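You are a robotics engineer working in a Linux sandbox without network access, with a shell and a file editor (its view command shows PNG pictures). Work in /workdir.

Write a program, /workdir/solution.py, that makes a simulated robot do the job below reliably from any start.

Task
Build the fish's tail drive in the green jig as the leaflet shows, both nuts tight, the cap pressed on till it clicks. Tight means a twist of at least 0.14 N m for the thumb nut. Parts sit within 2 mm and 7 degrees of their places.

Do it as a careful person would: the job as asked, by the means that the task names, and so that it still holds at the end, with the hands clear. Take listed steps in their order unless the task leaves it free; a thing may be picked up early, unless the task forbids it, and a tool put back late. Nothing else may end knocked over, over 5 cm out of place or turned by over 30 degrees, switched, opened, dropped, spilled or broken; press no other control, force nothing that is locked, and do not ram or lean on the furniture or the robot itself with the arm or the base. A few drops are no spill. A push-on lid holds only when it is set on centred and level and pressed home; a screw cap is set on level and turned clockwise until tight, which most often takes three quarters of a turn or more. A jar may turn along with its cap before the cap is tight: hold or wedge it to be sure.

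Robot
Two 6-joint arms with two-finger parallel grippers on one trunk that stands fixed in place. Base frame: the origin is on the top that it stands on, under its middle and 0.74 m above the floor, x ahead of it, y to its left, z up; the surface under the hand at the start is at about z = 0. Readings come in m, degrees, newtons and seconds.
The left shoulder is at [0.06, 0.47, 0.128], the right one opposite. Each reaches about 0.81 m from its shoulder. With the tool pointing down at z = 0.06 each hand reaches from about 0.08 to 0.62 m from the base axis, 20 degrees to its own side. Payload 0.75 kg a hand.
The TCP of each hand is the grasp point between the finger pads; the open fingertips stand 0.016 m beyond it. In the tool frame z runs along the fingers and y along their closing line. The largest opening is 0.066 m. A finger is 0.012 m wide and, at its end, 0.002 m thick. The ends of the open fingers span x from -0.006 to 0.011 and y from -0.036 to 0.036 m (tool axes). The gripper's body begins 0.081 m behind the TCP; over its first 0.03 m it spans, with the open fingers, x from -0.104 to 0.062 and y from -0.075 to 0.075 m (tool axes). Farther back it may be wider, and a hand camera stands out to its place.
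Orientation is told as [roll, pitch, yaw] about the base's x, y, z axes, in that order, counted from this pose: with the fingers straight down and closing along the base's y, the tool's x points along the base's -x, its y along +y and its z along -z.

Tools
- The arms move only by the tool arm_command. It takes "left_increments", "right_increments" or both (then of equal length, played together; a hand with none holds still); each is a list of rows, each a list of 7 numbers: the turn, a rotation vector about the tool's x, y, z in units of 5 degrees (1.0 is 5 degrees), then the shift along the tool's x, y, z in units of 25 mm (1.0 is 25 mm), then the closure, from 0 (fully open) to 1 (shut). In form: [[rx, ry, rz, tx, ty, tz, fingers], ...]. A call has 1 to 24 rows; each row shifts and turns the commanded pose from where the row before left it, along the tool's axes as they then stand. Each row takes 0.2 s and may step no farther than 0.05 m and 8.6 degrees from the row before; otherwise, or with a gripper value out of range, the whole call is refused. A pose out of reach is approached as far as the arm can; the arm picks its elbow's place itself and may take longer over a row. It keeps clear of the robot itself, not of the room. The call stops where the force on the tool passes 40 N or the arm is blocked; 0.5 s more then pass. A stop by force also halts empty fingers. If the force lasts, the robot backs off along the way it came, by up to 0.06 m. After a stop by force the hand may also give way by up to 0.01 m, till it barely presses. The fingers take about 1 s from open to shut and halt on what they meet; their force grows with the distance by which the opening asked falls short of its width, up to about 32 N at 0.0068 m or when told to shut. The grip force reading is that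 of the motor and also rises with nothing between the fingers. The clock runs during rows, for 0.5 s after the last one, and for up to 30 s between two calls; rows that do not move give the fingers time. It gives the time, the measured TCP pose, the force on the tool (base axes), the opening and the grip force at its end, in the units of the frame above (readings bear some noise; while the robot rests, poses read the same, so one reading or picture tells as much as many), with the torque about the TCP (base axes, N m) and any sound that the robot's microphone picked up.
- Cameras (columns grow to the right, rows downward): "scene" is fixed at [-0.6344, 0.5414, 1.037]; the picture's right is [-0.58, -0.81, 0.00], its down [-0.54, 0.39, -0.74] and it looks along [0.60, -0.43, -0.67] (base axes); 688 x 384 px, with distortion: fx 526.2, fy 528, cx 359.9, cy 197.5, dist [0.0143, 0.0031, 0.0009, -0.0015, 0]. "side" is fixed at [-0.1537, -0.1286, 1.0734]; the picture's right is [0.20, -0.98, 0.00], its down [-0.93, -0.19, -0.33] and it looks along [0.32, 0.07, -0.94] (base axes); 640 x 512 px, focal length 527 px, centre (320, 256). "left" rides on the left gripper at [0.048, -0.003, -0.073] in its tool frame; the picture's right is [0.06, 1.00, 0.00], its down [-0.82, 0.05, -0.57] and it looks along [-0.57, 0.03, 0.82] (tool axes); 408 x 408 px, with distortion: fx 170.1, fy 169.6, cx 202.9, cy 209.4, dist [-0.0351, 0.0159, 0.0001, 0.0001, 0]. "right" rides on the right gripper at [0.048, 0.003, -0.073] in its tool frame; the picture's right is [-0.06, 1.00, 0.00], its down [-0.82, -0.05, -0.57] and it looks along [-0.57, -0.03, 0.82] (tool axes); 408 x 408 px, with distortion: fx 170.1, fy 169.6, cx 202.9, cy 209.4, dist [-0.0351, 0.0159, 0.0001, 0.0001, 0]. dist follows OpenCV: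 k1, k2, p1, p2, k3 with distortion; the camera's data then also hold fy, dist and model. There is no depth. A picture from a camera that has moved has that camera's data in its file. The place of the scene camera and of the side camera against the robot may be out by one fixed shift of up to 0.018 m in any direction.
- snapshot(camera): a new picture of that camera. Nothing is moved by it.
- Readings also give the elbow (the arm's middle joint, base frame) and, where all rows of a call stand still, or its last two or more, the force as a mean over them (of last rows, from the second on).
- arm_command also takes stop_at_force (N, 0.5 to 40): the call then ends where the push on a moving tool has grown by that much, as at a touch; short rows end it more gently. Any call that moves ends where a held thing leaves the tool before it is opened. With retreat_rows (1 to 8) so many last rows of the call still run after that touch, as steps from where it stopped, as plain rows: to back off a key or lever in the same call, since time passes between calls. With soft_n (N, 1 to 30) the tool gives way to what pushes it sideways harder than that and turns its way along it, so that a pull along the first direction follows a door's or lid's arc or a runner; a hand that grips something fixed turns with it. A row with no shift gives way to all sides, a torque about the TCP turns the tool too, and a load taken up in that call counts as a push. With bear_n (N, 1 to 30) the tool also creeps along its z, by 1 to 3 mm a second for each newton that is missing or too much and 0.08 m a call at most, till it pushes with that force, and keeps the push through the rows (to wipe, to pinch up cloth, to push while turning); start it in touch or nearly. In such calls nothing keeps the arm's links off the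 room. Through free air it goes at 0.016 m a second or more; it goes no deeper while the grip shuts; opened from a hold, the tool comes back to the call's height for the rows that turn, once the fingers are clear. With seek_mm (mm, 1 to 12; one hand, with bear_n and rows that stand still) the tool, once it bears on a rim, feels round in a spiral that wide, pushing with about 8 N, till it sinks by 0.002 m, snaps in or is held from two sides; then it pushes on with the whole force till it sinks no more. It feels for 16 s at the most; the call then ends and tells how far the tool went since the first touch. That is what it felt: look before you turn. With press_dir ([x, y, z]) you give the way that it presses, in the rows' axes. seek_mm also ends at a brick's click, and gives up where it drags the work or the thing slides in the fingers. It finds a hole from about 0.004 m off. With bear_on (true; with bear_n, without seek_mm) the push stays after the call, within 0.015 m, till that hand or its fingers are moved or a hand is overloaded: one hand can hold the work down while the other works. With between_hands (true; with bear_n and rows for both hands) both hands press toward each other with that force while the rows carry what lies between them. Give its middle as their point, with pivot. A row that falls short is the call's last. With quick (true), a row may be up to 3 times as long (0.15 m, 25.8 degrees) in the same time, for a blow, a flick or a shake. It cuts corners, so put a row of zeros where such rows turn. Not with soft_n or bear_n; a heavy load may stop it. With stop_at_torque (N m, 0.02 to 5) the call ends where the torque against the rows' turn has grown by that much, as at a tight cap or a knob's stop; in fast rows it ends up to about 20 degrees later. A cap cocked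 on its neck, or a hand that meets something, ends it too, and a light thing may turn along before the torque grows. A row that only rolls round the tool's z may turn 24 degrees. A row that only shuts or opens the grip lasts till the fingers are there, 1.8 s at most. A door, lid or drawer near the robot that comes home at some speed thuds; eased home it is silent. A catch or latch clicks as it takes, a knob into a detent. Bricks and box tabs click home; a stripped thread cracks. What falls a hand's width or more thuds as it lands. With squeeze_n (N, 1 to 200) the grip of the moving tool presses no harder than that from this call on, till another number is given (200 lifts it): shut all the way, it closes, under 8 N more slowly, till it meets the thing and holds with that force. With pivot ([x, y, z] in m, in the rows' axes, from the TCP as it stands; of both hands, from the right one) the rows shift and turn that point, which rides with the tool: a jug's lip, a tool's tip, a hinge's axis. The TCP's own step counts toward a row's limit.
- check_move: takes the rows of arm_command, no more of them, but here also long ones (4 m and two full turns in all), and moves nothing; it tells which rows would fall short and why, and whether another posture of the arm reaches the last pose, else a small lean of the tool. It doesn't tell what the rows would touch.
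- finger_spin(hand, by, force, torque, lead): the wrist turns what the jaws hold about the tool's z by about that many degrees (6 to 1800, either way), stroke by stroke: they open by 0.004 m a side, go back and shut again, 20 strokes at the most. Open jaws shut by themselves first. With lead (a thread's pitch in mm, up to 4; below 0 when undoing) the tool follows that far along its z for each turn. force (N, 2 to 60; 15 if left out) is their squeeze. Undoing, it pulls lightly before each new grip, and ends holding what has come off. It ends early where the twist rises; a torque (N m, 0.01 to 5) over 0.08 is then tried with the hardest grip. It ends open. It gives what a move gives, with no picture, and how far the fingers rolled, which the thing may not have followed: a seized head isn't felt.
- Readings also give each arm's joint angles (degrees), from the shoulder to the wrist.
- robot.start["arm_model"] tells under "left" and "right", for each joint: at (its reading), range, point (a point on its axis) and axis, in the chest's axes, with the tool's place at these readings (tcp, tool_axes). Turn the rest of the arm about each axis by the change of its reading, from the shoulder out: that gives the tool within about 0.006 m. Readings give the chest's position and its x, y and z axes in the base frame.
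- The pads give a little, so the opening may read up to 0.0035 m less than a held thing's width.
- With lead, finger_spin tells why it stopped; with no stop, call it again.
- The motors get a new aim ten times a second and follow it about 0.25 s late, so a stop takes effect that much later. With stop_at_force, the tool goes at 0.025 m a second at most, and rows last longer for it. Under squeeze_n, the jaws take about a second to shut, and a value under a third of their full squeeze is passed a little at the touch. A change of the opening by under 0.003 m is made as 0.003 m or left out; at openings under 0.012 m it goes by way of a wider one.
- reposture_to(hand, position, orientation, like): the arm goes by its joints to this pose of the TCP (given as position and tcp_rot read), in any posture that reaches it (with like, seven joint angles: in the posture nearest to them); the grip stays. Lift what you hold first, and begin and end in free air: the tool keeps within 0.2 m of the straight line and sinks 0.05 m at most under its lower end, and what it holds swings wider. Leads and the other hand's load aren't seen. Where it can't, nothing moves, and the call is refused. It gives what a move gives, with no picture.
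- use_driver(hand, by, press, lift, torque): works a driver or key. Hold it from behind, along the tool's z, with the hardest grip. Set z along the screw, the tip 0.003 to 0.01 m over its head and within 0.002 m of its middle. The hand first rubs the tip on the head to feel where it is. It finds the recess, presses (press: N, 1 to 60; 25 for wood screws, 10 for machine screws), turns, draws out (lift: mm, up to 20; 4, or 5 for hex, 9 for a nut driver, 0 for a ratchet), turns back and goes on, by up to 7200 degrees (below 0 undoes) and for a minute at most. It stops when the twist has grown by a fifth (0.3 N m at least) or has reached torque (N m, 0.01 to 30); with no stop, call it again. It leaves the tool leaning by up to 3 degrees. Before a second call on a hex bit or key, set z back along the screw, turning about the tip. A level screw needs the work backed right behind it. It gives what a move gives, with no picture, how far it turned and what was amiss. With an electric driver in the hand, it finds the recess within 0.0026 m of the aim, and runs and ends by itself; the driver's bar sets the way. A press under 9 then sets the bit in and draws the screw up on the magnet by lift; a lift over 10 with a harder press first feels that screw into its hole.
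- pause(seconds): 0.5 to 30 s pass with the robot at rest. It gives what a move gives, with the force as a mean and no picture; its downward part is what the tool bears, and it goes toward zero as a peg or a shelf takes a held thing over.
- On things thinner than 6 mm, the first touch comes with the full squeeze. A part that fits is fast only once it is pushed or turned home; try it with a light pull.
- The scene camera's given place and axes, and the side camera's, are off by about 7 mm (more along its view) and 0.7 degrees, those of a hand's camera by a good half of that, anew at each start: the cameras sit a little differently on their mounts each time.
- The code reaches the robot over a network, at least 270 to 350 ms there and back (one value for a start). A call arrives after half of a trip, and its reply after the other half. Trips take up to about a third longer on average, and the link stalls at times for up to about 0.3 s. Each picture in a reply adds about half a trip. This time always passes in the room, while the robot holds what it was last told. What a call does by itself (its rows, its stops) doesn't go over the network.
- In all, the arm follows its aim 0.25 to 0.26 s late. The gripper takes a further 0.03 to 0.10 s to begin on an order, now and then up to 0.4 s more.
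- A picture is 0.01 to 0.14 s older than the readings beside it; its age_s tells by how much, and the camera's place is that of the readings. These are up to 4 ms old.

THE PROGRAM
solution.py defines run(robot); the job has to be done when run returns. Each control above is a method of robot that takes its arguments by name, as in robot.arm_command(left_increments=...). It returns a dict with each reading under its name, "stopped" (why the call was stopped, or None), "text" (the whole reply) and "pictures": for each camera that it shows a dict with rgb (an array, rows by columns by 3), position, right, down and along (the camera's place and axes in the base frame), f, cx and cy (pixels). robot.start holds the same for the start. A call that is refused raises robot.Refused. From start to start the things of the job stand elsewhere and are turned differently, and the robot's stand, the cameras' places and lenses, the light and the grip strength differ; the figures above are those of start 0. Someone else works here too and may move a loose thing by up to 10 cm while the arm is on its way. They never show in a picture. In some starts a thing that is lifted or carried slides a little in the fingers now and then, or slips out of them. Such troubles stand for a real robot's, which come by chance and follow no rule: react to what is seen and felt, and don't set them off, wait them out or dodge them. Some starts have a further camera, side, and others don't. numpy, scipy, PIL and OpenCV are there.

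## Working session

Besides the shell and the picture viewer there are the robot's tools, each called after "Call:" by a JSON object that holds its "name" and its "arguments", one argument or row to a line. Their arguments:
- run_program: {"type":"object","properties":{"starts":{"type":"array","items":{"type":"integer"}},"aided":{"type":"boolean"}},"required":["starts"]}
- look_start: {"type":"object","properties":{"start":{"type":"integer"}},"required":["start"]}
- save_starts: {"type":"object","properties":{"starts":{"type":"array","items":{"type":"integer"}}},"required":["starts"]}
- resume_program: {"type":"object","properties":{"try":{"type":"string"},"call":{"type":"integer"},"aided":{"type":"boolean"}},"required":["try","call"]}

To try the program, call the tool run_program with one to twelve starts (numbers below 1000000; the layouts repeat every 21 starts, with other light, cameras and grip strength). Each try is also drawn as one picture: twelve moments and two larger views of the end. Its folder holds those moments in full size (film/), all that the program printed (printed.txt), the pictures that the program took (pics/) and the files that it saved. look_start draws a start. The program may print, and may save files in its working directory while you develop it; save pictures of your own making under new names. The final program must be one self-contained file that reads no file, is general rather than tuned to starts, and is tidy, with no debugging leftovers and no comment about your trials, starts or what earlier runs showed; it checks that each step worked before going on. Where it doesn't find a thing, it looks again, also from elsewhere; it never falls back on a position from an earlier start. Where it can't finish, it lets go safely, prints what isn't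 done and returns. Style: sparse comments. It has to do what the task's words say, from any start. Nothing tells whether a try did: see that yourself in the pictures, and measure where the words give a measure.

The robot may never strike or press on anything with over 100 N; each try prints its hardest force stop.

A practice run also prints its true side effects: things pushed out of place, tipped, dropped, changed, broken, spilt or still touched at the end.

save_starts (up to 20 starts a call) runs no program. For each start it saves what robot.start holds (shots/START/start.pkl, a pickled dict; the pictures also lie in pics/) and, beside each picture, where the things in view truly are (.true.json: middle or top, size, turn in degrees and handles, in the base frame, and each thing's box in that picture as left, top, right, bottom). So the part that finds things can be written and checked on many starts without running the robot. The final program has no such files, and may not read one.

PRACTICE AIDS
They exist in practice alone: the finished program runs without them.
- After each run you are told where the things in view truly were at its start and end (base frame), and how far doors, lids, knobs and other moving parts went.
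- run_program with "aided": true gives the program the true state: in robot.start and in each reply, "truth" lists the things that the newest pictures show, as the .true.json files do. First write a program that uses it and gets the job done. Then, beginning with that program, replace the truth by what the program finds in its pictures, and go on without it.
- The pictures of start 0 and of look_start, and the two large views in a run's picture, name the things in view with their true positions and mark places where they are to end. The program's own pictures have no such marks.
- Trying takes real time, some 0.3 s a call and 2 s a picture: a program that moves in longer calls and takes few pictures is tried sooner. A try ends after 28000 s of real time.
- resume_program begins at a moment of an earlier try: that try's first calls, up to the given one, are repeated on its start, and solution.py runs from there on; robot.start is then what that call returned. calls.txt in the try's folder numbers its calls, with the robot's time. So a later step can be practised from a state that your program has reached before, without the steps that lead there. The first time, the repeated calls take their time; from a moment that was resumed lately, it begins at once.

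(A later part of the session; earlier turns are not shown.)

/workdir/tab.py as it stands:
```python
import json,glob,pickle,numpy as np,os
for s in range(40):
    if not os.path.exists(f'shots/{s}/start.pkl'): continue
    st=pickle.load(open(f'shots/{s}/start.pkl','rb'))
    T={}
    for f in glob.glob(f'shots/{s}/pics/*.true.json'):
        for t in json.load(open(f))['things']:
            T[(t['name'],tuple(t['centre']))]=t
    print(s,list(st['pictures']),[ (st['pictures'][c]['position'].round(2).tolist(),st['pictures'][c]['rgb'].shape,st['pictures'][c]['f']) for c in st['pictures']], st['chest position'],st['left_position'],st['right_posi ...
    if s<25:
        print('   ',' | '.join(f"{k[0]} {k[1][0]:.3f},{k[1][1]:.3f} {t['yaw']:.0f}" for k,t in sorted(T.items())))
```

View /workdir/v/a.png

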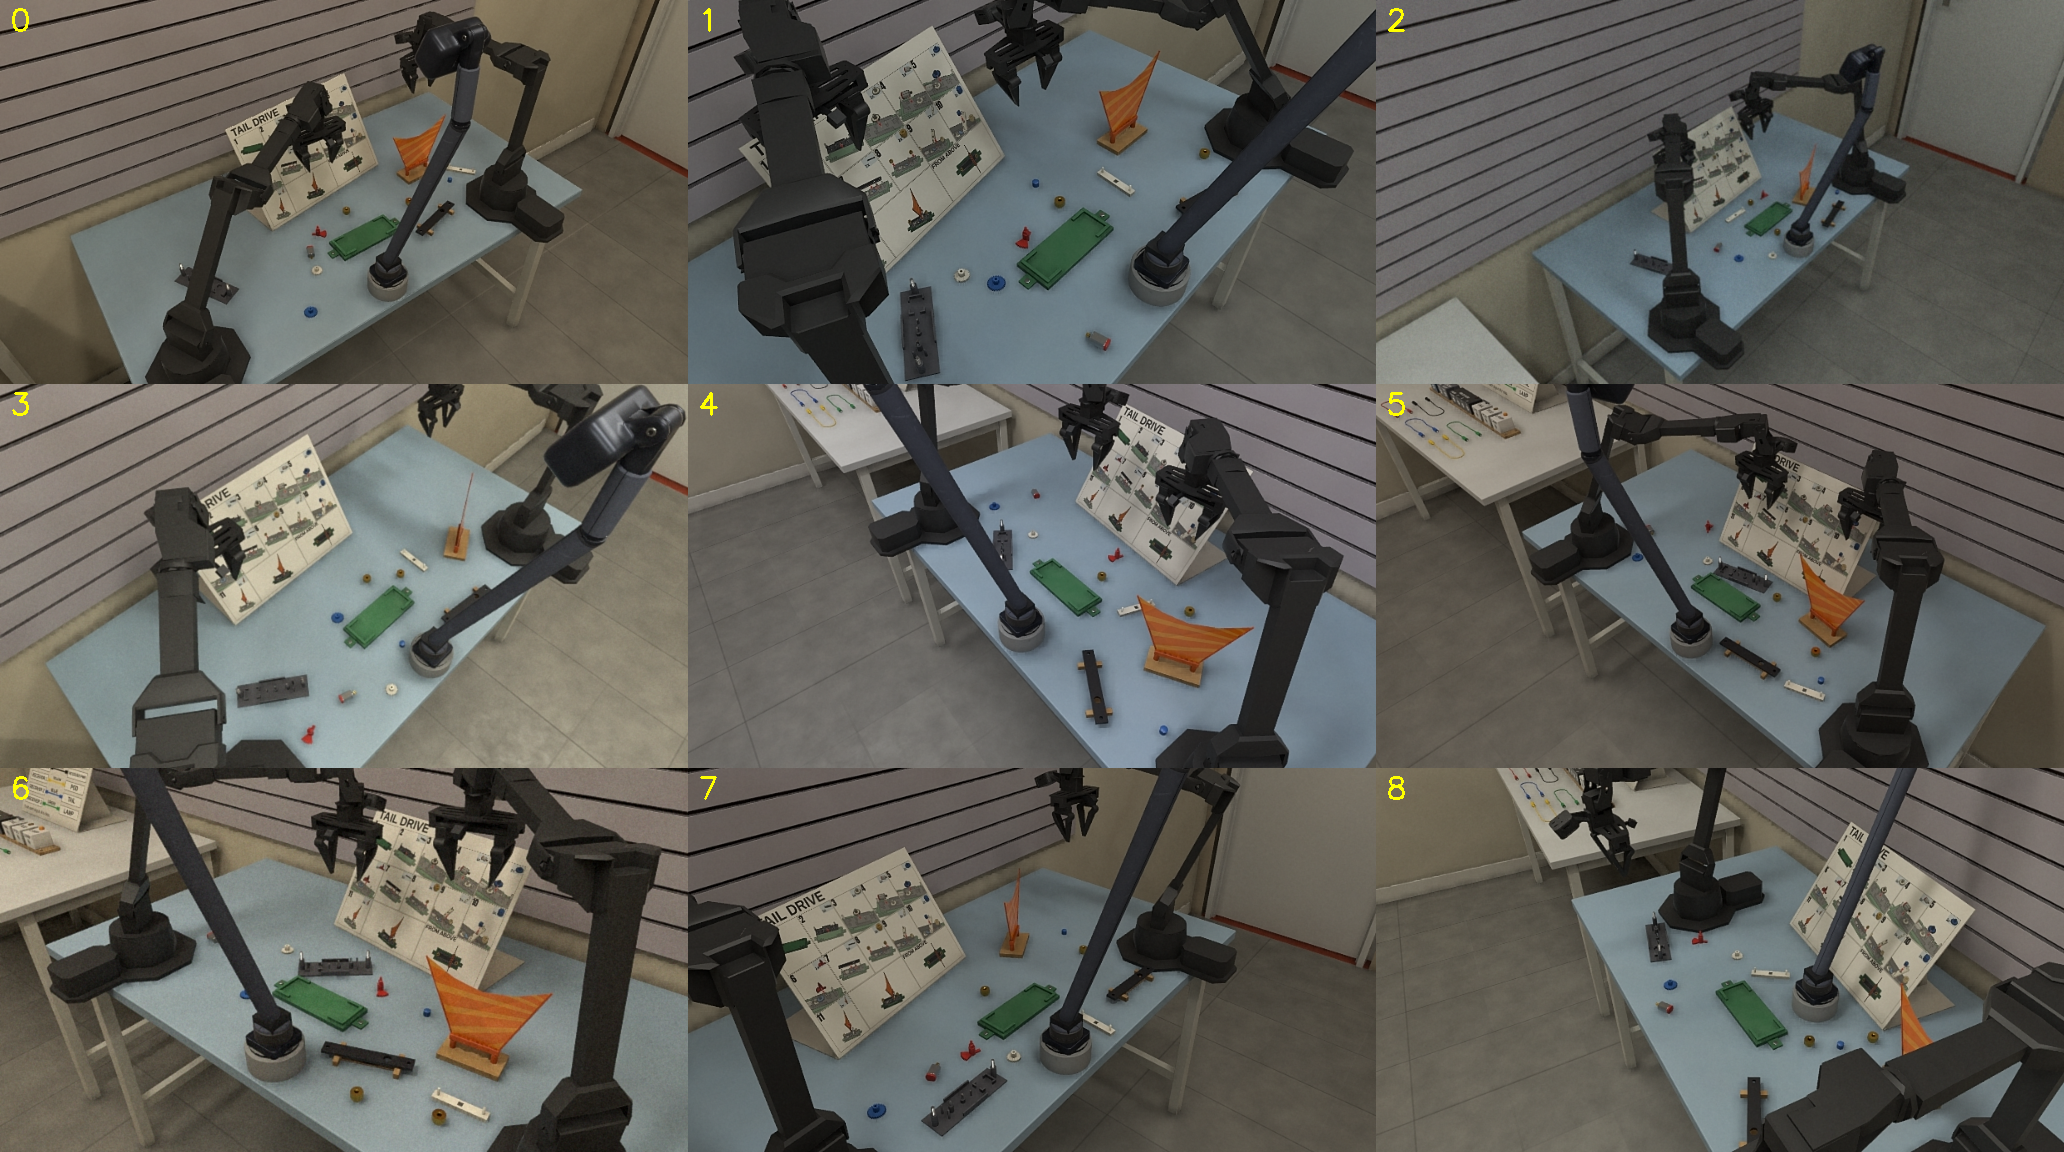

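```bash
cd /workdir; python3 -c "
import cv2,numpy as np,os
ims=[]
for i in [8,12,32,15,36,9]:
    a=cv2.imread(f'shots/{i}/pics/000_side.png'); cv2.putText(a,str(i),(10,30),0,1,(0,255,255),2); ims.append(a)
cv2.imwrite('v/a.png',np.vstack([np.hstack(ims[:3]),np.hstack(ims[3:])]))
"; cat shots/32/pics/000_side.true.json; cat shots/15/pics/000_scene.true.json; python3 -c "
import pickle
for s in (8,1,2):
    st=pickle.load(open(f'shots/{s}/start.pkl','rb')); print(st['text']); print(st['arm_model'])
"
```

```text
{"time_s": 0.0, "things": [{"name": "drive chassis", "centre": [0.117, 0.257, 0.024], "size": [0.16, 0.052, 0.047], "yaw": -132.0, "tilt": 0, "foot_top_z": [0.0, 0.047], "box": [177, 181, 237, 261]}, {"name": "drive motor", "centre": [0.059, 0.127, 0.008], "size": [0.039, 0.02, 0.015], "yaw": 100.0, "tilt": 0, "foot_top_z": [0.0, 0.015], "box": [248, 262, 268, 274]}, {"name": "crown gear", "centre": [0.23, 0.201, 0.008], "size": [0.023, 0.023, 0.016], "yaw": 179.0, "tilt": 0, "foot_top_z": [0.0, 0.016], "box": [245, 171, 259, 185]}, {"name": "middle gear", "centre": [0.293, 0.167, 0.008], "size": [0.027, 0.027, 0.015], "yaw": -41.0, "tilt": 0, "foot_top_z": [0.0, 0.015], "box": [270, 148, 286, 163]}, {"name": "sector gear", "centre": [0.318, 0.284, 0.017], "size": [0.038, 0.025, 0.034], "yaw": 63.0, "tilt": 0, "foot_top_z": [0.0, 0.034], "box": [222, 119, 239, 137]}, {"name": "gear bridge", "centre": [0.024, -0.229, 0.015], "size": [0.16, 0.024, 0.006], "yaw": -78.0, "tilt": 0, "foot_top_z": [0.012, 0.018], "box": [384, 332, 468, 354]}, {"name": "fin arm", "centre": [0.249, 0.042, 0.011], "size": [0.016, 0.09, 0.022], "yaw": -138.0, "tilt": 0, "foot_top_z": [0.0, 0.022], "box": [307, 182, 352, 206]}, {"name": "tail fin", "centre": [0.195, -0.328, 0.094], "size":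 [0.012, 0.2, 0.165], "yaw": 20.0, "tilt": 9, "foot_top_z": [0.012, 0.177], "box": [466, 266, 542, 273]}, {"name": "thumb nut", "centre": [0.08, -0.327, 0.008], "size": [0.019, 0.019, 0.016], "yaw": 95.0, "tilt": 0, "foot_top_z": [0.0, 0.016], "box": [477, 326, 489, 338]}, {"name": "thumb nut", "centre": [0.369, -0.097, 0.008], "size": [0.019, 0.019, 0.016], "yaw": 45.0, "tilt": 0, "foot_top_z": [0.0, 0.016]}, {"name": "shaft cap", "centre": [0.28, -0.266, 0.007], "size": [0.014, 0.014, 0.013], "yaw": 28.0, "tilt": 0, "foot_top_z": [0.0, 0.013], "box": [476, 223, 485, 231]}, {"name": "leaflet", "centre": [0.506, 0.007, 0.133], "size": [0.42, 0.193, 0.265], "yaw": -92.0, "tilt": 0, "foot_top_z": [0.0, 0.265], "box": [274, 0, 525, 158]}, {"name": "fin stand", "centre": [0.206, -0.323, 0.012], "size": [0.11, 0.06, 0.024], "yaw": -70.0, "tilt": 0, "foot_top_z": [0.0, 0.024], "box": [469, 255, 528, 287]}, {"name": "bridge rest", "centre": [0.025, -0.231, 0.006], "size": [0.115, 0.05, 0.012], "yaw": -78.0, "tilt": 0, "foot_top_z": [0.0, 0.012], "box": [395, 327, 458, 360]}]}{"time_s": 0.0, "things": [{"name": "drive chassis", "centre": [0.173, 0.26, 0.024], "size": [0.16, 0.052, 0.047], "yaw": 105.0, "tilt": 0, "foot_top_z": [0.0, 0.047], "box": [231, 299, 317, 396]}, {"name": "drive motor", "centre": [0.24, -0.059, 0.008], "size": [0.039, 0.02, 0.015], "yaw": -85.0, "tilt": 0, "foot_top_z": [0.0, 0.015], "box": [372, 216, 390, 232]}, {"name": "crown gear", "centre": [0.106, 0.126, 0.008], "size": [0.023, 0.023, 0.016], "yaw": 156.0, "tilt": 0, "foot_top_z": [0.0, 0.016], "box": [354, 315, 371, 331]}, {"name": "middle gear", "centre": [0.049, 0.09, 0.008], "size": [0.027, 0.027, 0.015], "yaw": -156.0, "tilt": 0, "foot_top_z": [0.0, 0.015], "box": [391, 322, 411, 340]}, {"name":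 "sector gear", "centre": [0.315, -0.115, 0.017], "size": [0.038, 0.025, 0.034], "yaw": 40.0, "tilt": 0, "foot_top_z": [0.0, 0.034], "box": [367, 181, 386, 198]}, {"name": "gear bridge", "centre": [0.065, -0.27, 0.015], "size": [0.16, 0.024, 0.006], "yaw": -71.0, "tilt": 0, "foot_top_z": [0.012, 0.018], "box": [500, 185, 533, 234]}, {"name": "fin arm", "centre": [0.316, 0.022, 0.011], "size": [0.016, 0.09, 0.022], "yaw": -148.0, "tilt": 0, "foot_top_z": [0.0, 0.022], "box": [317, 205, 337, 243]}, {"name": "tail fin", "centre": [0.314, -0.432, 0.017], "size": [0.012, 0.2, 0.165], "yaw": 28.0, "tilt": 88, "foot_top_z": [-0.011, 0.045], "box": [428, 95, 505, 152]}, {"name": "thumb nut", "centre": [0.186, -0.195, 0.008], "size": [0.019, 0.019, 0.016], "yaw": 21.0, "tilt": 0, "foot_top_z": [0.0, 0.016], "box": [441, 196, 451, 208]}, {"name": "thumb nut", "centre": [0.318, -0.217, 0.008], "size": [0.019, 0.019, 0.016], "yaw": 78.0, "tilt": 0, "foot_top_z": [0.0, 0.016], "box": [402, 162, 411, 173]}, {"name": "shaft cap", "centre": [0.411, -0.366, 0.007], "size": [0.014, 0.014, 0.013], "yaw": 89.0, "tilt": 0, "foot_top_z": [0.0, 0.013], "box": [417, 118, 423, 126]}, {"name": "leaflet", "centre": [0.49, -0.037, 0.133], "size": [0.42, 0.193, 0.265], "yaw": -87.0, "tilt": 0, "foot_top_z": [0.0, 0.265], "box": [169, 19, 390, 246]}, {"name": "fin stand", "centre": [0.317, -0.355, 0.012], "size": [0.11, 0.06, 0.024], "yaw": -50.0, "tilt": 0, "foot_top_z": [0.0, 0.024], "box": [433, 124, 459, 158]}, {"name": "bridge rest", "centre": [0.066, -0.272, 0.006], "size": [0.115, 0.05, 0.012], "yaw": -71.0, "tilt": 0, "foot_top_z": [0.0, 0.012], "box": [495, 192, 535, 233]}]}time: 0.0
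left_position: [0.396, 0.4697, 0.237]
left_tcp_rot: [0.2, 0.7, 0.1]
left_ft_force: [0.1, -0.4, 0.2]
left_moment: [0.02, 0.0, -0.01]
left_finger_gap: 0.0659
left_gripper_force: 0.0
left_joint angles: [0.2, -3.9, 0.0, 92.9, -0.2, 91.8, 0.2]
left_elbow: [0.0989, 0.47, 0.431]
right_position: [0.2868, -0.388, 0.2428]
right_tcp_rot: [-0.3, 0.6, 0.1]
right_ft_force: [-0.6, 0.3, 0.0]
right_moment: [0.01, -0.04, -0.01]
right_finger_gap: 0.0659
right_gripper_force: 0.0
right_joint angles: [19.9, -21.8, 0.0, 109.2, 0.0, 93.3, 19.8]
right_elbow: [0.007, -0.4891, 0.429]
chest position: [0.0001, 0.0001, 0.1279]
chest axes: [[1.0, 0.0, 0.0], [0.0, 1.0, 0.0], [0.0, 0.0, 1.0]]
{'left': {'at': [0.17, -3.93, 0.0, 92.92, -0.21, 91.8, 0.19], 'range': [[-175.0, 175.0], [-104.0, 70.0], [0.0, 0.0], [2.0, 178.0], [-175.0, 175.0], [-105.0, 126.0], [-175.0, 175.0]], 'point': [[0.06, 0.47, -0.048], [0.06, 0.47, 0.0], [0.06, 0.47, 0.0], [0.0989, 0.4699, 0.3034], [0.2988, 0.4693, 0.3069], [0.3988, 0.469, 0.3087], [0.3974, 0.4694, 0.204]], 'axis': [[0.0, 0.0, -1.0], [0.003, 1.0, 0.0], [0.0, 0.0, 0.0], [0.003, 1.0, 0.0], [-0.9998, 0.003, -0.0176], [0.0029, 1.0, 0.0036], [0.0138, -0.0036, 0.9999]], 'slides': [False, False, False, False, False, False, False], 'tcp': [0.3961, 0.4697, 0.109], 'tool_axes': [[-0.9999, -0.0012, 0.013], [-0.0012, 1.0, 0.0036], [-0.013, 0.0036, -0.9999]]}, 'right': {'at': [19.92, -21.82, 0.0, 109.19, -0.03, 93.33, 19.8], 'range': [[-175.0, 175.0], [-104.0, 70.0], [0.0, 0.0], [2.0, 178.0], [-175.0, 175.0], [-105.0, 126.0], [-175.0, 175.0]], 'point': [[0.06, -0.47, -0.048], [0.06, -0.47, 0.0], [0.06, -0.47, 0.0], [0.0071, -0.4892, 0.3007], [0.195, -0.4211, 0.3099], [0.2889, -0.3871, 0.3144], [0.2877, -0.3876, 0.2097]], 'axis': [[0.0, 0.0, 1.0], [-0.3406, 0.9402, 0.0], [0.0, 0.0,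 0.0], [-0.3406, 0.9402, 0.0], [0.9392, 0.3403, 0.0459], [-0.3406, 0.9402, -0.0006], [-0.0113, -0.0047, -0.9999]], 'slides': [False, False, False, False, False, False, False], 'tcp': [0.2867, -0.388, 0.1147], 'tool_axes': [[-0.9999, -0.0012, 0.0106], [-0.0012, 1.0, -0.0047], [-0.0106, -0.0047, -0.9999]]}}
time: 0.0
left_position: [0.363, 0.3216, 0.2882]
left_tcp_rot: [0.4, 0.7, -0.1]
left_ft_force: [0.5, 0.2, -0.1]
left_moment: [0.0, -0.02, 0.02]
left_finger_gap: 0.0661
left_gripper_force: 0.1
left_joint angles: [26.1, -2.6, 0.0, 81.6, -0.1, 101.9, 26.0]
left_elbow: [0.1012, 0.45, 0.43]
right_position: [0.3491, -0.0502, 0.2108]
right_tcp_rot: [-0.7, 0.5, 0.2]
right_ft_force: [0.2, 0.0, 0.1]
right_moment: [-0.07, 0.03, 0.0]
right_finger_gap: 0.0661
right_gripper_force: 0.0
right_joint angles: [55.4, 35.3, 0.0, 40.9, 0.0, 104.8, 55.1]
right_elbow: [0.186, -0.2871, 0.3392]
chest position: [0.0001, 0.0001, 0.1278]
chest axes: [[1.0, -0.0004, 0.0], [0.0004, 1.0, 0.0], [0.0, 0.0, 1.0]]
{'left': {'at': [26.14, -2.64, 0.0, 81.63, -0.06, 101.89, 25.98], 'range': [[-175.0, 175.0], [-104.0, 70.0], [0.0, 0.0], [2.0, 178.0], [-175.0, 175.0], [-105.0, 126.0], [-175.0, 175.0]], 'point': [[0.06, 0.47, -0.048], [0.06, 0.47, 0.0], [0.06, 0.47, 0.0], [0.101, 0.4499, 0.3025], [0.2772, 0.3634, 0.3407], [0.3654, 0.3202, 0.3598], [0.364, 0.321, 0.255]], 'axis': [[0.0, 0.0, -1.0], [0.4405, 0.8978, 0.0], [0.0, 0.0, 0.0], [0.4405, 0.8978, 0.0], [-0.8812, 0.4324, -0.1911], [0.4403, 0.8978, 0.0011], [0.0132, -0.0077, 0.9999]], 'slides': [False, False, False, False, False, False, False], 'tcp': [0.3628, 0.3217, 0.1601], 'tool_axes': [[-0.9999, 0.0016, 0.0124], [0.0017, 1.0, 0.0076], [-0.0124, 0.0077, -0.9999]]}, 'right': {'at': [55.43, 35.27, 0.0, 40.87, 0.04, 104.78, 55.12], 'range': [[-175.0, 175.0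], [-104.0, 70.0], [0.0, 0.0], [2.0, 178.0], [-175.0, 175.0], [-105.0, 126.0], [-175.0, 175.0]], 'point': [[0.06, -0.47, -0.048], [0.06, -0.47, 0.0], [0.06, -0.47, 0.0], [0.1859, -0.2873, 0.2106], [0.2961, -0.1274, 0.2585], [0.3512, -0.0475, 0.2825], [0.3502, -0.0488, 0.1777]], 'axis': [[0.0, 0.0, 1.0], [-0.8234, 0.5674, 0.0], [0.0, 0.0, 0.0], [-0.8234, 0.5674, 0.0], [0.5509, 0.7994, 0.2396], [-0.8235, 0.5673, 0.0006], [-0.0096, -0.0128, -0.9999]], 'slides': [False, False, False, False, False, False, False], 'tcp': [0.3493, -0.05, 0.0827], 'tool_axes': [[-1.0, -0.0047, 0.0088], [-0.0048, 0.9999, -0.0127], [-0.0088, -0.0128, -0.9999]]}}
time: 0.0
left_position: [0.3779, 0.176, 0.2115]
left_tcp_rot: [0.7, 0.7, -0.3]
left_ft_force: [0.4, -0.2, -0.1]
left_moment: [-0.04, 0.02, -0.01]
left_finger_gap: 0.066
left_gripper_force: 0.1
left_joint angles: [42.8, 15.3, 0.0, 72.9, -0.1, 92.8, 42.5]
left_elbow: [0.1599, 0.3769, 0.402]
right_position: [0.3175, -0.1546, 0.2458]
right_tcp_rot: [-0.6, 0.5, 0.2]
right_ft_force: [0.8, -0.3, -0.2]
right_moment: [0.01, -0.01, 0.02]
right_finger_gap: 0.066
right_gripper_force: 0.1
right_joint angles: [50.8, 10.2, 0.0, 73.5, 0.1, 97.1, 50.5]
right_elbow: [0.1308, -0.383, 0.4129]
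chest position: [-0.0001, 0.0001, 0.128]
chest axes: [[1.0, -0.0004, 0.0], [0.0004, 1.0, 0.0], [0.0, 0.0, 1.0]]
{'left': {'at': [42.77, 15.29, 0.0, 72.9, -0.06, 92.83, 42.45], 'range': [[-175.0, 175.0], [-104.0, 70.0], [0.0, 0.0], [2.0, 178.0], [-175.0, 175.0], [-105.0, 126.0], [-175.0, 175.0]], 'point': [[0.06, 0.47, -0.048], [0.06, 0.47, 0.0], [0.06, 0.47, 0.0], [0.1602, 0.3773, 0.2737], [0.307, 0.2415, 0.28], [0.3804, 0.1737, 0.2832], [0.3791, 0.175, 0.1784]], 'axis': [[0.0, 0.0, -1.0], [0.679, 0.7341, 0.0], [0.0, 0.0, 0.0], [0.679, 0.7341, 0.0], [-0.7338, 0.6787, -0.0315], [0.679, 0.7341, 0.001], [0.0125, -0.0129, 0.9998]], 'slides': [False, False, False, False, False, False, False], 'tcp': [0.378, 0.1763, 0.0835], 'tool_axes': [[-0.9999, 0.0046, 0.0118], [0.0048, 0.9999, 0.0128], [-0.0117, 0.0129, -0.9998]]}, 'right': {'at': [50.77, 10.23, 0.0, 73.46, 0.05, 97.09, 50.48], 'range': [[-175.0, 175.0], [-104.0, 70.0], [0.0, 0.0], [2.0, 178.0], [-175.0, 175.0], [-105.0, 126.0], [-175.0, 175.0]], 'point': [[0.06, -0.47, -0.048], [0.06, -0.47, 0.0], [0.06, -0.47, 0.0], [0.1308, -0.3833, 0.2847], [0.2565, -0.2294, 0.3067], [0.3193, -0.1524, 0.3177], [0.3184, -0.1534, 0.2129]], 'axis': [[0.0, 0.0, 1.0], [-0.7746, 0.6325, 0.0], [0.0, 0.0, 0.0], [-0.7746, 0.6325, 0.0], [0.6286, 0.7699, 0.1099], [-0.7747, 0.6324, 0.0009], [-0.0094, -0.01, -0.9999]], 'slides': [False, False, False, False, False, False, False], 'tcp': [0.3176, -0.1544, 0.1179], 'tool_axes': [[-1.0, -0.0043, 0.0086], [-0.0044, 0.9999, -0.01], [-0.0086, -0.01, -0.9999]]}}
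```

View /workdir/v/a.png

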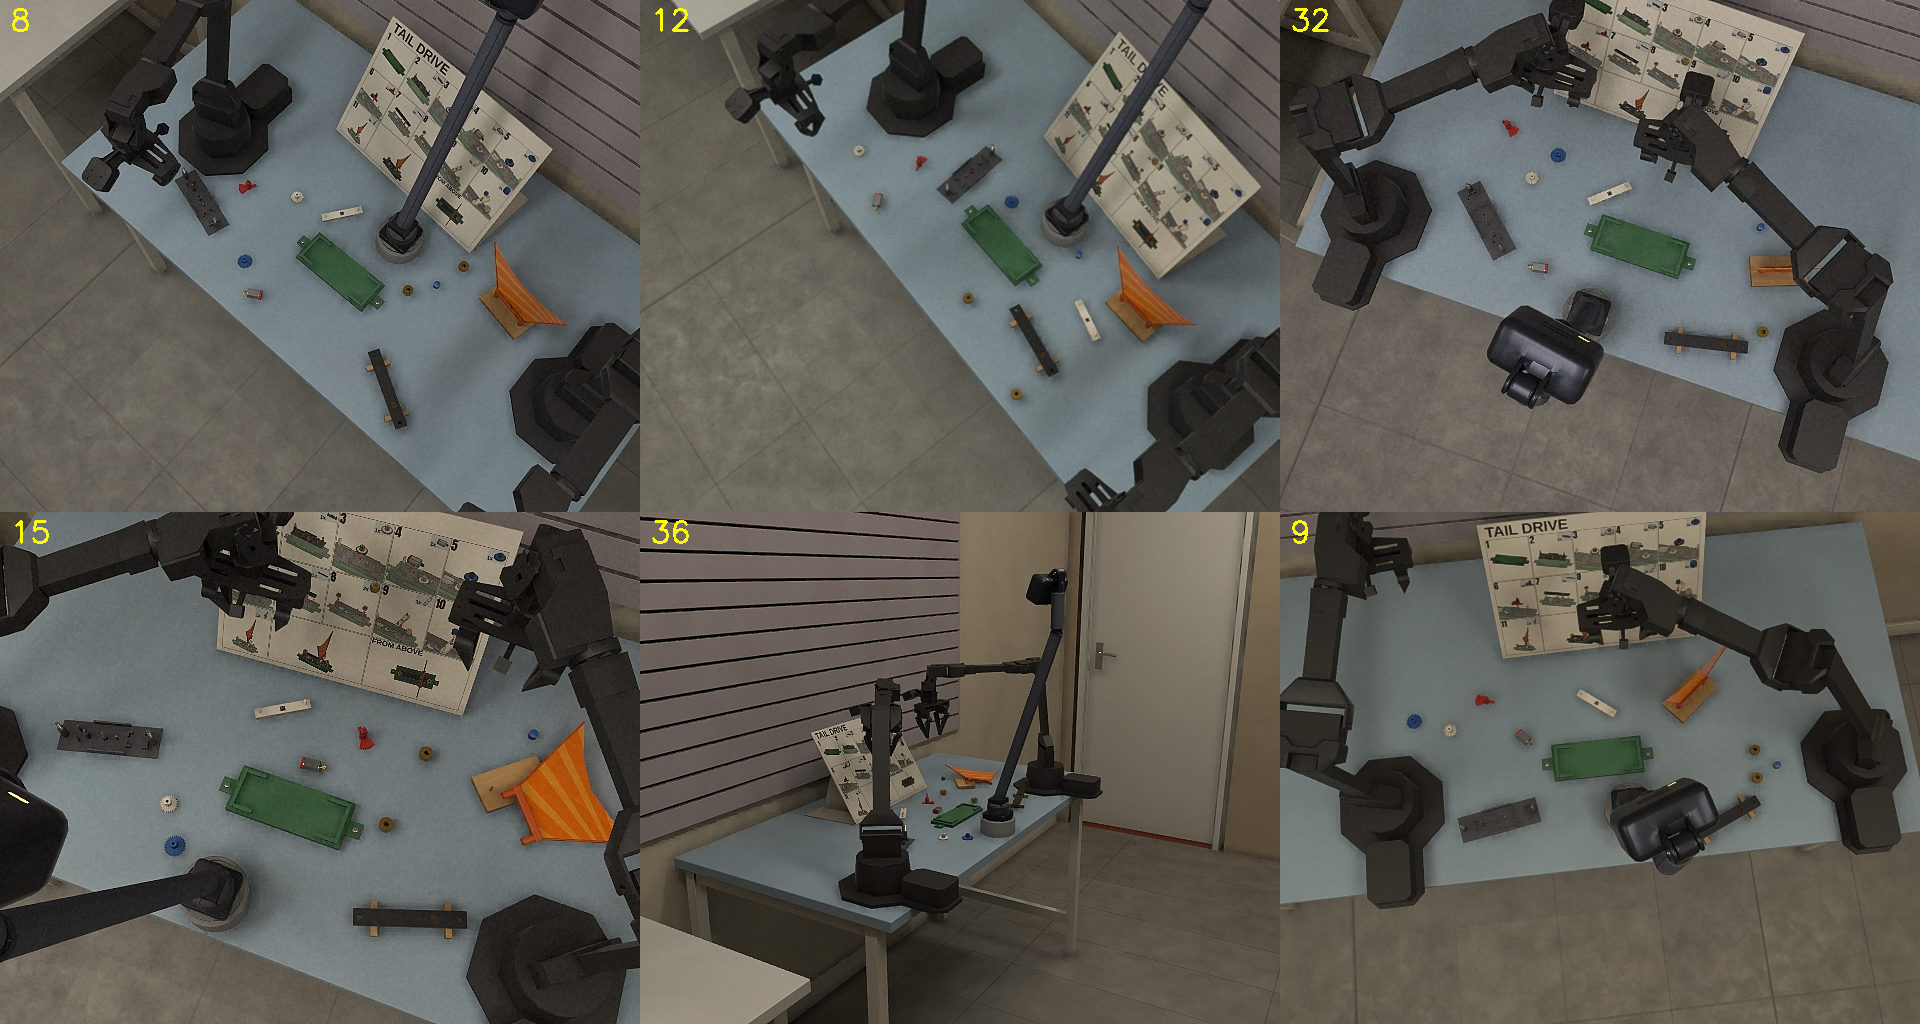

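```bash
cd /workdir; cat > solution.py <<'E'
import numpy as np, os, cv2, pickle, time
from scipy.spatial.transform import Rotation as Rot
R0=np.diag([-1.,1,-1])
def rpy(r): return Rot.from_euler('xyz',r,degrees=True).as_matrix()@R0
def rows(p0,Ra,p1,Rb,g,step=0.03,rs=7):
    rv=Rot.from_matrix(Ra.T@Rb).as_rotvec(degrees=True)
    n=int(max(1,np.ceil(np.linalg.norm(p1-p0)/step),np.ceil(np.linalg.norm(rv)/rs)))
    out=[];R=Ra
    for i in range(n):
        out.append([*(rv/n/5),*(R.T@(p1-p0)/n/0.025),g]); R=R@Rot.from_rotvec(rv/n,degrees=True).as_matrix()
    return [[float(x) for x in r] for r in out]
def run(robot):
    print(os.getcwd(), os.path.exists('/workdir/tab.py'), [m for m in dir(robot) if not m.startswith('_')])
    s=robot.start
    print(s.get('truth'))
    def go(h,p,r,g=0):
        nonlocal s
        rr=rows(np.array(s[h+'_position']),rpy(s[h+'_tcp_rot']),np.array(p),rpy(r),g)
        for i in range(0,len(rr),24):
            s=robot.arm_command(**{h+'_increments':rr[i:i+24]})
        print(h,p,r,'->',s['time'],s[h+'_position'],s[h+'_tcp_rot'],s[h+'_ft_force'],s['stopped'],list(s['pictures']))
    for i in range(3):
        s=robot.arm_command(left_increments=[[0,0,0,0,0,0,0]]); print(s['time'],s['left_position'],s['left_tcp_rot'])
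    print(s['text']); print(list(s))
    print(robot.check_move(left_increments=[[0,0,0,0,0,1,0]]))
    go('right',[0.3,-0.3,0.3],[0,0,0])
    for z,x in ((0.21,0.395),(0.135,0.35),(0.06,0.31)):
        for y in (0.14,0.06,-0.02):
            go('left',[x,y,z],[0,-25,0])
            r=robot.snapshot(camera='left')
    print(r['text'],list(r))
    go('left',[0.3,0.3,0.3],[0,0,0])
    for z,x in ((0.21,0.405),(0.135,0.36),(0.06,0.32)):
        for y in (-0.18,-0.10):
            go('right',[x,y,max(z,0.1) if y<-0.15 else z],[0,-25,0])
            robot.snapshot(camera='right')
E
```

```text
(no output)
```

Call:
{"name": "run_program", "arguments": {
  "starts": [2],
  "aided": true
}}

```text
start 2: the program ran to its end; ended at 42 s after 36 calls; force stops 0; side effects: none; picture: runs/003_start2/film.png
truly, at the start (base frame, m): drive chassis middle [0.292, 0.372, 0.024], turned 19.0 degrees; drive motor middle [0.196, 0.179, 0.008], turned -72.0 degrees; crown gear middle [0.038, 0.09, 0.008], turned -39.0 degrees; middle gear middle [0.113, 0.172, 0.008], turned 141.0 degrees; sector gear middle [0.263, -0.14, 0.017], turned 98.0 degrees; gear bridge middle [0.002, -0.216, 0.015], turned -78.0 degrees; fin arm middle [0.264, 0.017, 0.011], turned -3.0 degrees; tail fin middle [0.148, -0.242, 0.095], turned 18.0 degrees; thumb nut middle [0.094, -0.007, 0.008], turned -92.0 degrees; thumb nut middle [0.268, -0.073, 0.008], turned 16.0 degrees; shaft cap middle [0.066, -0.342, 0.007], turned 153.0 degrees; leaflet middle [0.427, -0.016, 0.133], turned -86.0 degrees; fin stand middle [0.148, -0.242, 0.012], turned -72.0 degrees; bridge rest middle [0.002, -0.218, 0.006], turned -78.0 degrees
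truly, at the end (base frame, m): drive chassis middle [0.292, 0.372, 0.024], turned 19.0 degrees; drive motor middle [0.196, 0.179, 0.008], turned -72.0 degrees; crown gear middle [0.038, 0.09, 0.008], turned -39.0 degrees; middle gear middle [0.113, 0.172, 0.008], turned 141.0 degrees; sector gear middle [0.263, -0.14, 0.017], turned 98.0 degrees; gear bridge middle [0.002, -0.216, 0.015], turned -78.0 degrees; fin arm middle [0.264, 0.017, 0.011], turned -3.0 degrees; tail fin middle [0.148, -0.242, 0.095], turned 18.0 degrees; thumb nut middle [0.094, -0.007, 0.008], turned -92.0 degrees; thumb nut middle [0.268, -0.073, 0.008], turned 16.0 degrees; shaft cap middle [0.066, -0.342, 0.007], turned 153.0 degrees; leaflet middle [0.427, -0.016, 0.133], turned -86.0 degrees; fin stand middle [0.148, -0.242, 0.012], turned -72.0 degrees; bridge rest middle [0.002, -0.218, 0.006], turned -78.0 degrees
'yaw': 153.0, 'tilt': 0, 'foot_top_z': [0.0, 0.013]}, {'name': 'leaflet', 'centre': [0.427, -0.016, 0.133], 'size': [0.42, 0.193, 0.265], 'yaw': -86.0, 'tilt': 0, 'foot_top_z': [0.0, 0.265]}, {'name': 'fin stand', 'centre': [0.148, -0.242, 0.012], 'size': [0.11, 0.06, 0.024], 'yaw': -72.0, 'tilt': 0, 'foot_top_z': [0.0, 0.024]}, {'name': 'bridge rest', 'centre': [0.002, -0.218, 0.006], 'size': [0.115, 0.05, 0.012], 'yaw': -78.0, 'tilt': 0, 'foot_top_z': [0.0, 0.012]}], 'pictures': {}}
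right [0.3, -0.3, 0.3] [0, 0, 0] -> 5.4 [0.3028, -0.2979, 0.2999] [0.0, 0.2, 0.1] [6.1, 5.7, 4.8] None []
left [0.395, 0.14, 0.21] [0, -25, 0] -> 7.2 [0.3957, 0.1385, 0.2032] [0.7, -24.4, -0.2] [8.5, -11.3, 3.2] None []
left [0.395, 0.06, 0.21] [0, -25, 0] -> 9.1 [0.391, 0.0605, 0.2171] [-0.4, -25.7, -0.3] [-6.3, 10.9, -4.7] None []
left [0.395, -0.02, 0.21] [0, -25, 0] -> 11.3 [0.3982, -0.0142, 0.2098] [-0.4, -25.5, 0.4] [3.2, -5.4, 2.1] None []
left [0.35, 0.14, 0.135] [0, -25, 0] -> 14.1 [0.348, 0.1394, 0.133] [0.8, -24.3, -0.1] [6.1, -10.2, 0.4] None []
left [0.35, 0.06, 0.135] [0, -25, 0] -> 16.0 [0.3504, 0.0645, 0.1403] [-0.5, -25.4, -0.1] [-4.1, 10.4, -1.4] None []
left [0.35, -0.02, 0.135] [0, -25, 0] -> 18.0 [0.3503, -0.0203, 0.1358] [-0.1, -25.1, 0.4] [-5.5, 14.4, -2.9] None []
left [0.31, 0.14, 0.06] [0, -25, 0] -> 20.8 [0.3118, 0.1349, 0.0536] [0.6, -24.9, -0.4] [4.4, -10.0, -2.3] None []
left [0.31, 0.06, 0.06] [0, -25, 0] -> 22.7 [0.3094, 0.0647, 0.0656] [-0.5, -25.4, 0.0] [-2.9, 8.3, -0.2] None []
left [0.31, -0.02, 0.06] [0, -25, 0] -> 24.7 [0.3112, -0.0188, 0.0623] [-0.3, -24.9, 0.4] [-4.1, 12.7, -0.2] None []
taken ['stopped', 'text', 'taken', 'truth', 'pictures']
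left [0.3, 0.3, 0.3] [0, 0, 0] -> 28.9 [0.3009, 0.2958, 0.2923] [0.3, 1.0, 0.0] [0.8, -0.1, -5.1] None []
right [0.405, -0.18, 0.21] [0, -25, 0] -> 31.1 [0.4022, -0.1821, 0.2105] [0.3, -24.6, -0.3] [-3.7, -5.4, -0.7] None []
right [0.405, -0.1, 0.21] [0, -25, 0] -> 33.1 [0.4047, -0.1001, 0.2097] [-0.3, -24.9, 0.5] [-6.5, -9.5, -3.8] None []
right [0.36, -0.18, 0.135] [0, -25, 0] -> 35.2 [0.3625, -0.1762, 0.1318] [-0.7, -25.1, 0.0] [6.6, 7.7, 0.1] None []
right [0.36, -0.1, 0.135] [0, -25, 0] -> 37.2 [0.3588, -0.1027, 0.1392] [0.5, -25.3, -0.1] [-4.6, -8.1, -2.2] None []
right [0.32, -0.18, 0.1] [0, -25, 0] -> 39.4 [0.3202, -0.1756, 0.0956] [-0.3, -24.9, 0.0] [5.2, 7.9, -1.9] None []
right [0.32, -0.1, 0.06] [0, -25, 0] -> 41.3 [0.3198, -0.1037, 0.0645] [0.2, -25.2, -0.2] [-3.1, -7.7, -0.5] None []
```

```bash
cd /workdir; ls runs/003_start2 runs/003_start2/pics | head -80; cut -c1-700 runs/003_start2/printed.txt | head -40; head -c 1500 runs/003_start2/calls.txt
```

```text
runs/003_start2:
calls.txt
film
film.png
pics
printed.txt
solution.py

runs/003_start2/pics:
000_left.json
000_left.png
000_right.json
000_right.png
000_scene.json
000_scene.png
000_side.json
000_side.png
008_left.json
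008_left.png
010_left.json
010_left.png
013_left.json
013_left.png
015_left.json
015_left.png
017_left.json
017_left.png
020_left.json
020_left.png
022_left.json
022_left.png
025_left.json
025_left.png
027_left.json
027_left.png
031_right.json
031_right.png
033_right.json
033_right.png
036_right.json
036_right.png
038_right.json
038_right.png
040_right.json
040_right.png
043_right.json
043_right.png
/workdir/runs/003_start2 True ['Refused', 'start']
[{'name': 'drive chassis', 'centre': [0.292, 0.372, 0.024], 'size': [0.16, 0.052, 0.047], 'yaw': 19.0, 'tilt': 0, 'foot_top_z': [0.0, 0.047]}, {'name': 'drive motor', 'centre': [0.196, 0.179, 0.008], 'size': [0.039, 0.02, 0.015], 'yaw': -72.0, 'tilt': 0, 'foot_top_z': [0.0, 0.015]}, {'name': 'crown gear', 'centre': [0.038, 0.09, 0.008], 'size': [0.023, 0.023, 0.016], 'yaw': -39.0, 'tilt': 0, 'foot_top_z': [0.0, 0.016]}, {'name': 'middle gear', 'centre': [0.113, 0.172, 0.008], 'size': [0.027, 0.027, 0.015], 'yaw': 141.0, 'tilt': 0, 'foot_top_z': [0.0, 0.015]}, {'name': 'sector gear', 'centre': [0.263, -0.14, 0.017], 'size': [0.038, 0.025, 0.034], 'yaw': 98.0, 'tilt': 0, 'foot_top_z': [0.0, 0.
0.9 [0.3775, 0.1765, 0.2115] [0.8, 0.8, -0.3]
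2.0 [0.3775, 0.1764, 0.2116] [0.8, 0.8, -0.3]
3.0 [0.3776, 0.1764, 0.2117] [0.8, 0.8, -0.3]
time: 3.0
left_position: [0.3776, 0.1764, 0.2117]
left_tcp_rot: [0.8, 0.8, -0.3]
left_ft_force: [-3.7, 2.7, -2.3]
left_mean force: [-3.37, 3.34, -2.29]
left_moment: [-0.09, -0.16, 0.0]
left_finger_gap: 0.066
left_gripper_force: 0.1
left_joint angles: [42.8, 15.3, 0.0, 72.8, 0.0, 93.0, 42.5]
left_elbow: [0.1599, 0.3769, 0.402]
right_position: [0.3177, -0.1546, 0.2459]
right_tcp_rot: [-0.6, 0.4, 0.2]
right_ft_force: [-1.3, -2.0, -0.7]
right_mean force: [-0.56, -1.73, -1.08]
right_moment: [0.14, -0.01, -0.05]
right_finger_gap: 0.066
right_gripper_force: 0.0
right_joint angles: [50.8, 10.2, 0.0, 73.4, 0.0, 97.1, 50.5]
right_elbow: [0.1308, -0.383, 0.4129]
left joints allow a turn about the tool's z of: [210.0, -130.0]
chest position: [-0.0001, 0.0001, 0.128]
chest axes: [[1.0, 0.0, 0.0], [0.0, 1.0, 0.0], [0.0, 0.0, 1.0]]
['stopped', 'text', 'time', 'left_position', 'left_tcp_rot', 'left_ft_force', 'left_mean force', 'left_moment', 'left_finger_gap', 'left_gripper_force', 'left_joint angles', 'left_elbow', 'right_position', 'right_tcp_rot', 'right_ft_force', 'right_mean force', 'right_moment', 'right_finger_gap', 'right_gripper_force', 'right_joint angles', 'right_elbow', "left joints allow a turn about the tool's z of", 'chest position', 'chest axes', 'truth', 'pictures']
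{'stopped': None, 'text': 'every row is in reach', 'every row is in reach': '', 'truth': [{'name': 'drive chassis', 'centre': [0.292, 0.372, 0.024], 'size': [0.16, 0.052, 0.047], 'yaw': 19.0, 'tilt': 0, 'foot_top_z': [0.0, 0.047]}, {'name': 'drive motor', 'centre': [0.196, 0.179, 0.008], 'size': [0.039, 0.02, 0.015], 'yaw': -72.0, 'tilt': 0, 'foot_top_z': [0.0, 0.015]}, {'name': 'crown gear', 'centre': [0.038, 0.09, 0.008], 'size': [0.023, 0.023, 0.016], 'yaw': -39.0, 'tilt': 0, 'foot_top_z': [0.0, 0.016]}, {'name': 'middle gear', 'centre': [0.113, 0.172, 0.008], 'size': [0.027, 0.027, 0.015], 'yaw': 141.0, 'tilt': 0, 'foot_top_z': [0.0, 0.015]}, {'name': 'sector gear', 'centre': [0.263, -0.
right [0.3, -0.3, 0.3] [0, 0, 0] -> 5.4 [0.3028, -0.2979, 0.2999] [0.0, 0.2, 0.1] [6.1, 5.7, 4.8] None []
left [0.395, 0.14, 0.21] [0, -25, 0] -> 7.2 [0.3957, 0.1385, 0.2032] [0.7, -24.4, -0.2] [8.5, -11.3, 3.2] None []
left [0.395, 0.06, 0.21] [0, -25, 0] -> 9.1 [0.391, 0.0605, 0.2171] [-0.4, -25.7, -0.3] [-6.3, 10.9, -4.7] None []
left [0.395, -0.02, 0.21] [0, -25, 0] -> 11.3 [0.3982, -0.0142, 0.2098] [-0.4, -25.5, 0.4] [3.2, -5.4, 2.1] None []
left [0.35, 0.14, 0.135] [0, -25, 0] -> 14.1 [0.348, 0.1394, 0.133] [0.8, -24.3, -0.1] [6.1, -10.2, 0.4] None []
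left [0.35, 0.06, 0.135] [0, -25, 0] -> 16.0 [0.3504, 0.0645, 0.1403] [-0.5, -25.4, -0.1] [-4.1, 10.4, -1.4] None []
left [0.35, -0.02, 0.135] [0, -25, 0] -> 18.0 [0.3503, -0.0203, 0.1358] [-0.1, -25.1, 0.4] [-5.5, 14.4, -2.9] None []
left [0.31, 0.14, 0.06] [0, -25, 0] -> 20.8 [0.3118, 0.1349, 0.0536] [0.6, -24.9, -0.4] [4.4, -10.0, -2.3] None []
left [0.31, 0.06, 0.06] [0, -25, 0] -> 22.7 [0.3094, 0.0647, 0.0656] [-0.5, -25.4, 0.0] [-2.9, 8.3, -0.2] None []
left [0.31, -0.02, 0.06] [0, -25, 0] -> 24.7 [0.3112, -0.0188, 0.0623] [-0.3, -24.9, 0.4] [-4.1, 12.7, -0.2] None []
taken ['stopped', 'text', 'taken', 'truth', 'pictures']
1 0.9 s arm_command
2 2.0 s arm_command
3 3.0 s arm_command
4 3.4 s check_move
5 5.4 s arm_command
6 7.2 s arm_command
7 7.5 s snapshot
8 9.1 s arm_command
9 9.5 s snapshot
10 11.3 s arm_command
11 11.7 s snapshot
12 14.1 s arm_command
13 14.4 s snapshot
14 16.0 s arm_command
15 16.4 s snapshot
16 18.0 s arm_command
17 18.3 s snapshot
18 20.8 s arm_command
19 21.1 s snapshot
20 22.7 s arm_command
21 23.1 s snapshot
22 24.7 s arm_command
23 25.0 s snapshot
24 28.9 s arm_command
25 31.1 s arm_command
26 31.4 s snapshot
27 33.1 s arm_command
28 33.4 s snapshot
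29 35.2 s arm_command
30 35.6 s snapshot
31 37.2 s arm_command
32 37.5 s snapshot
33 39.4 s arm_command
34 39.7 s snapshot
35 41.3 s arm_command
36 41.7 s snapshot
```

```bash
cd /workdir; python3 -c "
import cv2,numpy as np,glob
fs=sorted(glob.glob('runs/003_start2/pics/0[0-4]*_[lr]*.png'))[2:]
ims=[cv2.rotate(cv2.imread(f),cv2.ROTATE_180) for f in fs]
o=[0,1,2,10,9,3,4,5,12,11,6,7,8,14,13]
ims=[ims[i] for i in o]
cv2.imwrite('v/a.png',np.vstack([np.hstack(ims[i:i+5]) for i in (0,5,10)]))
"
```

```text
(no output)
```

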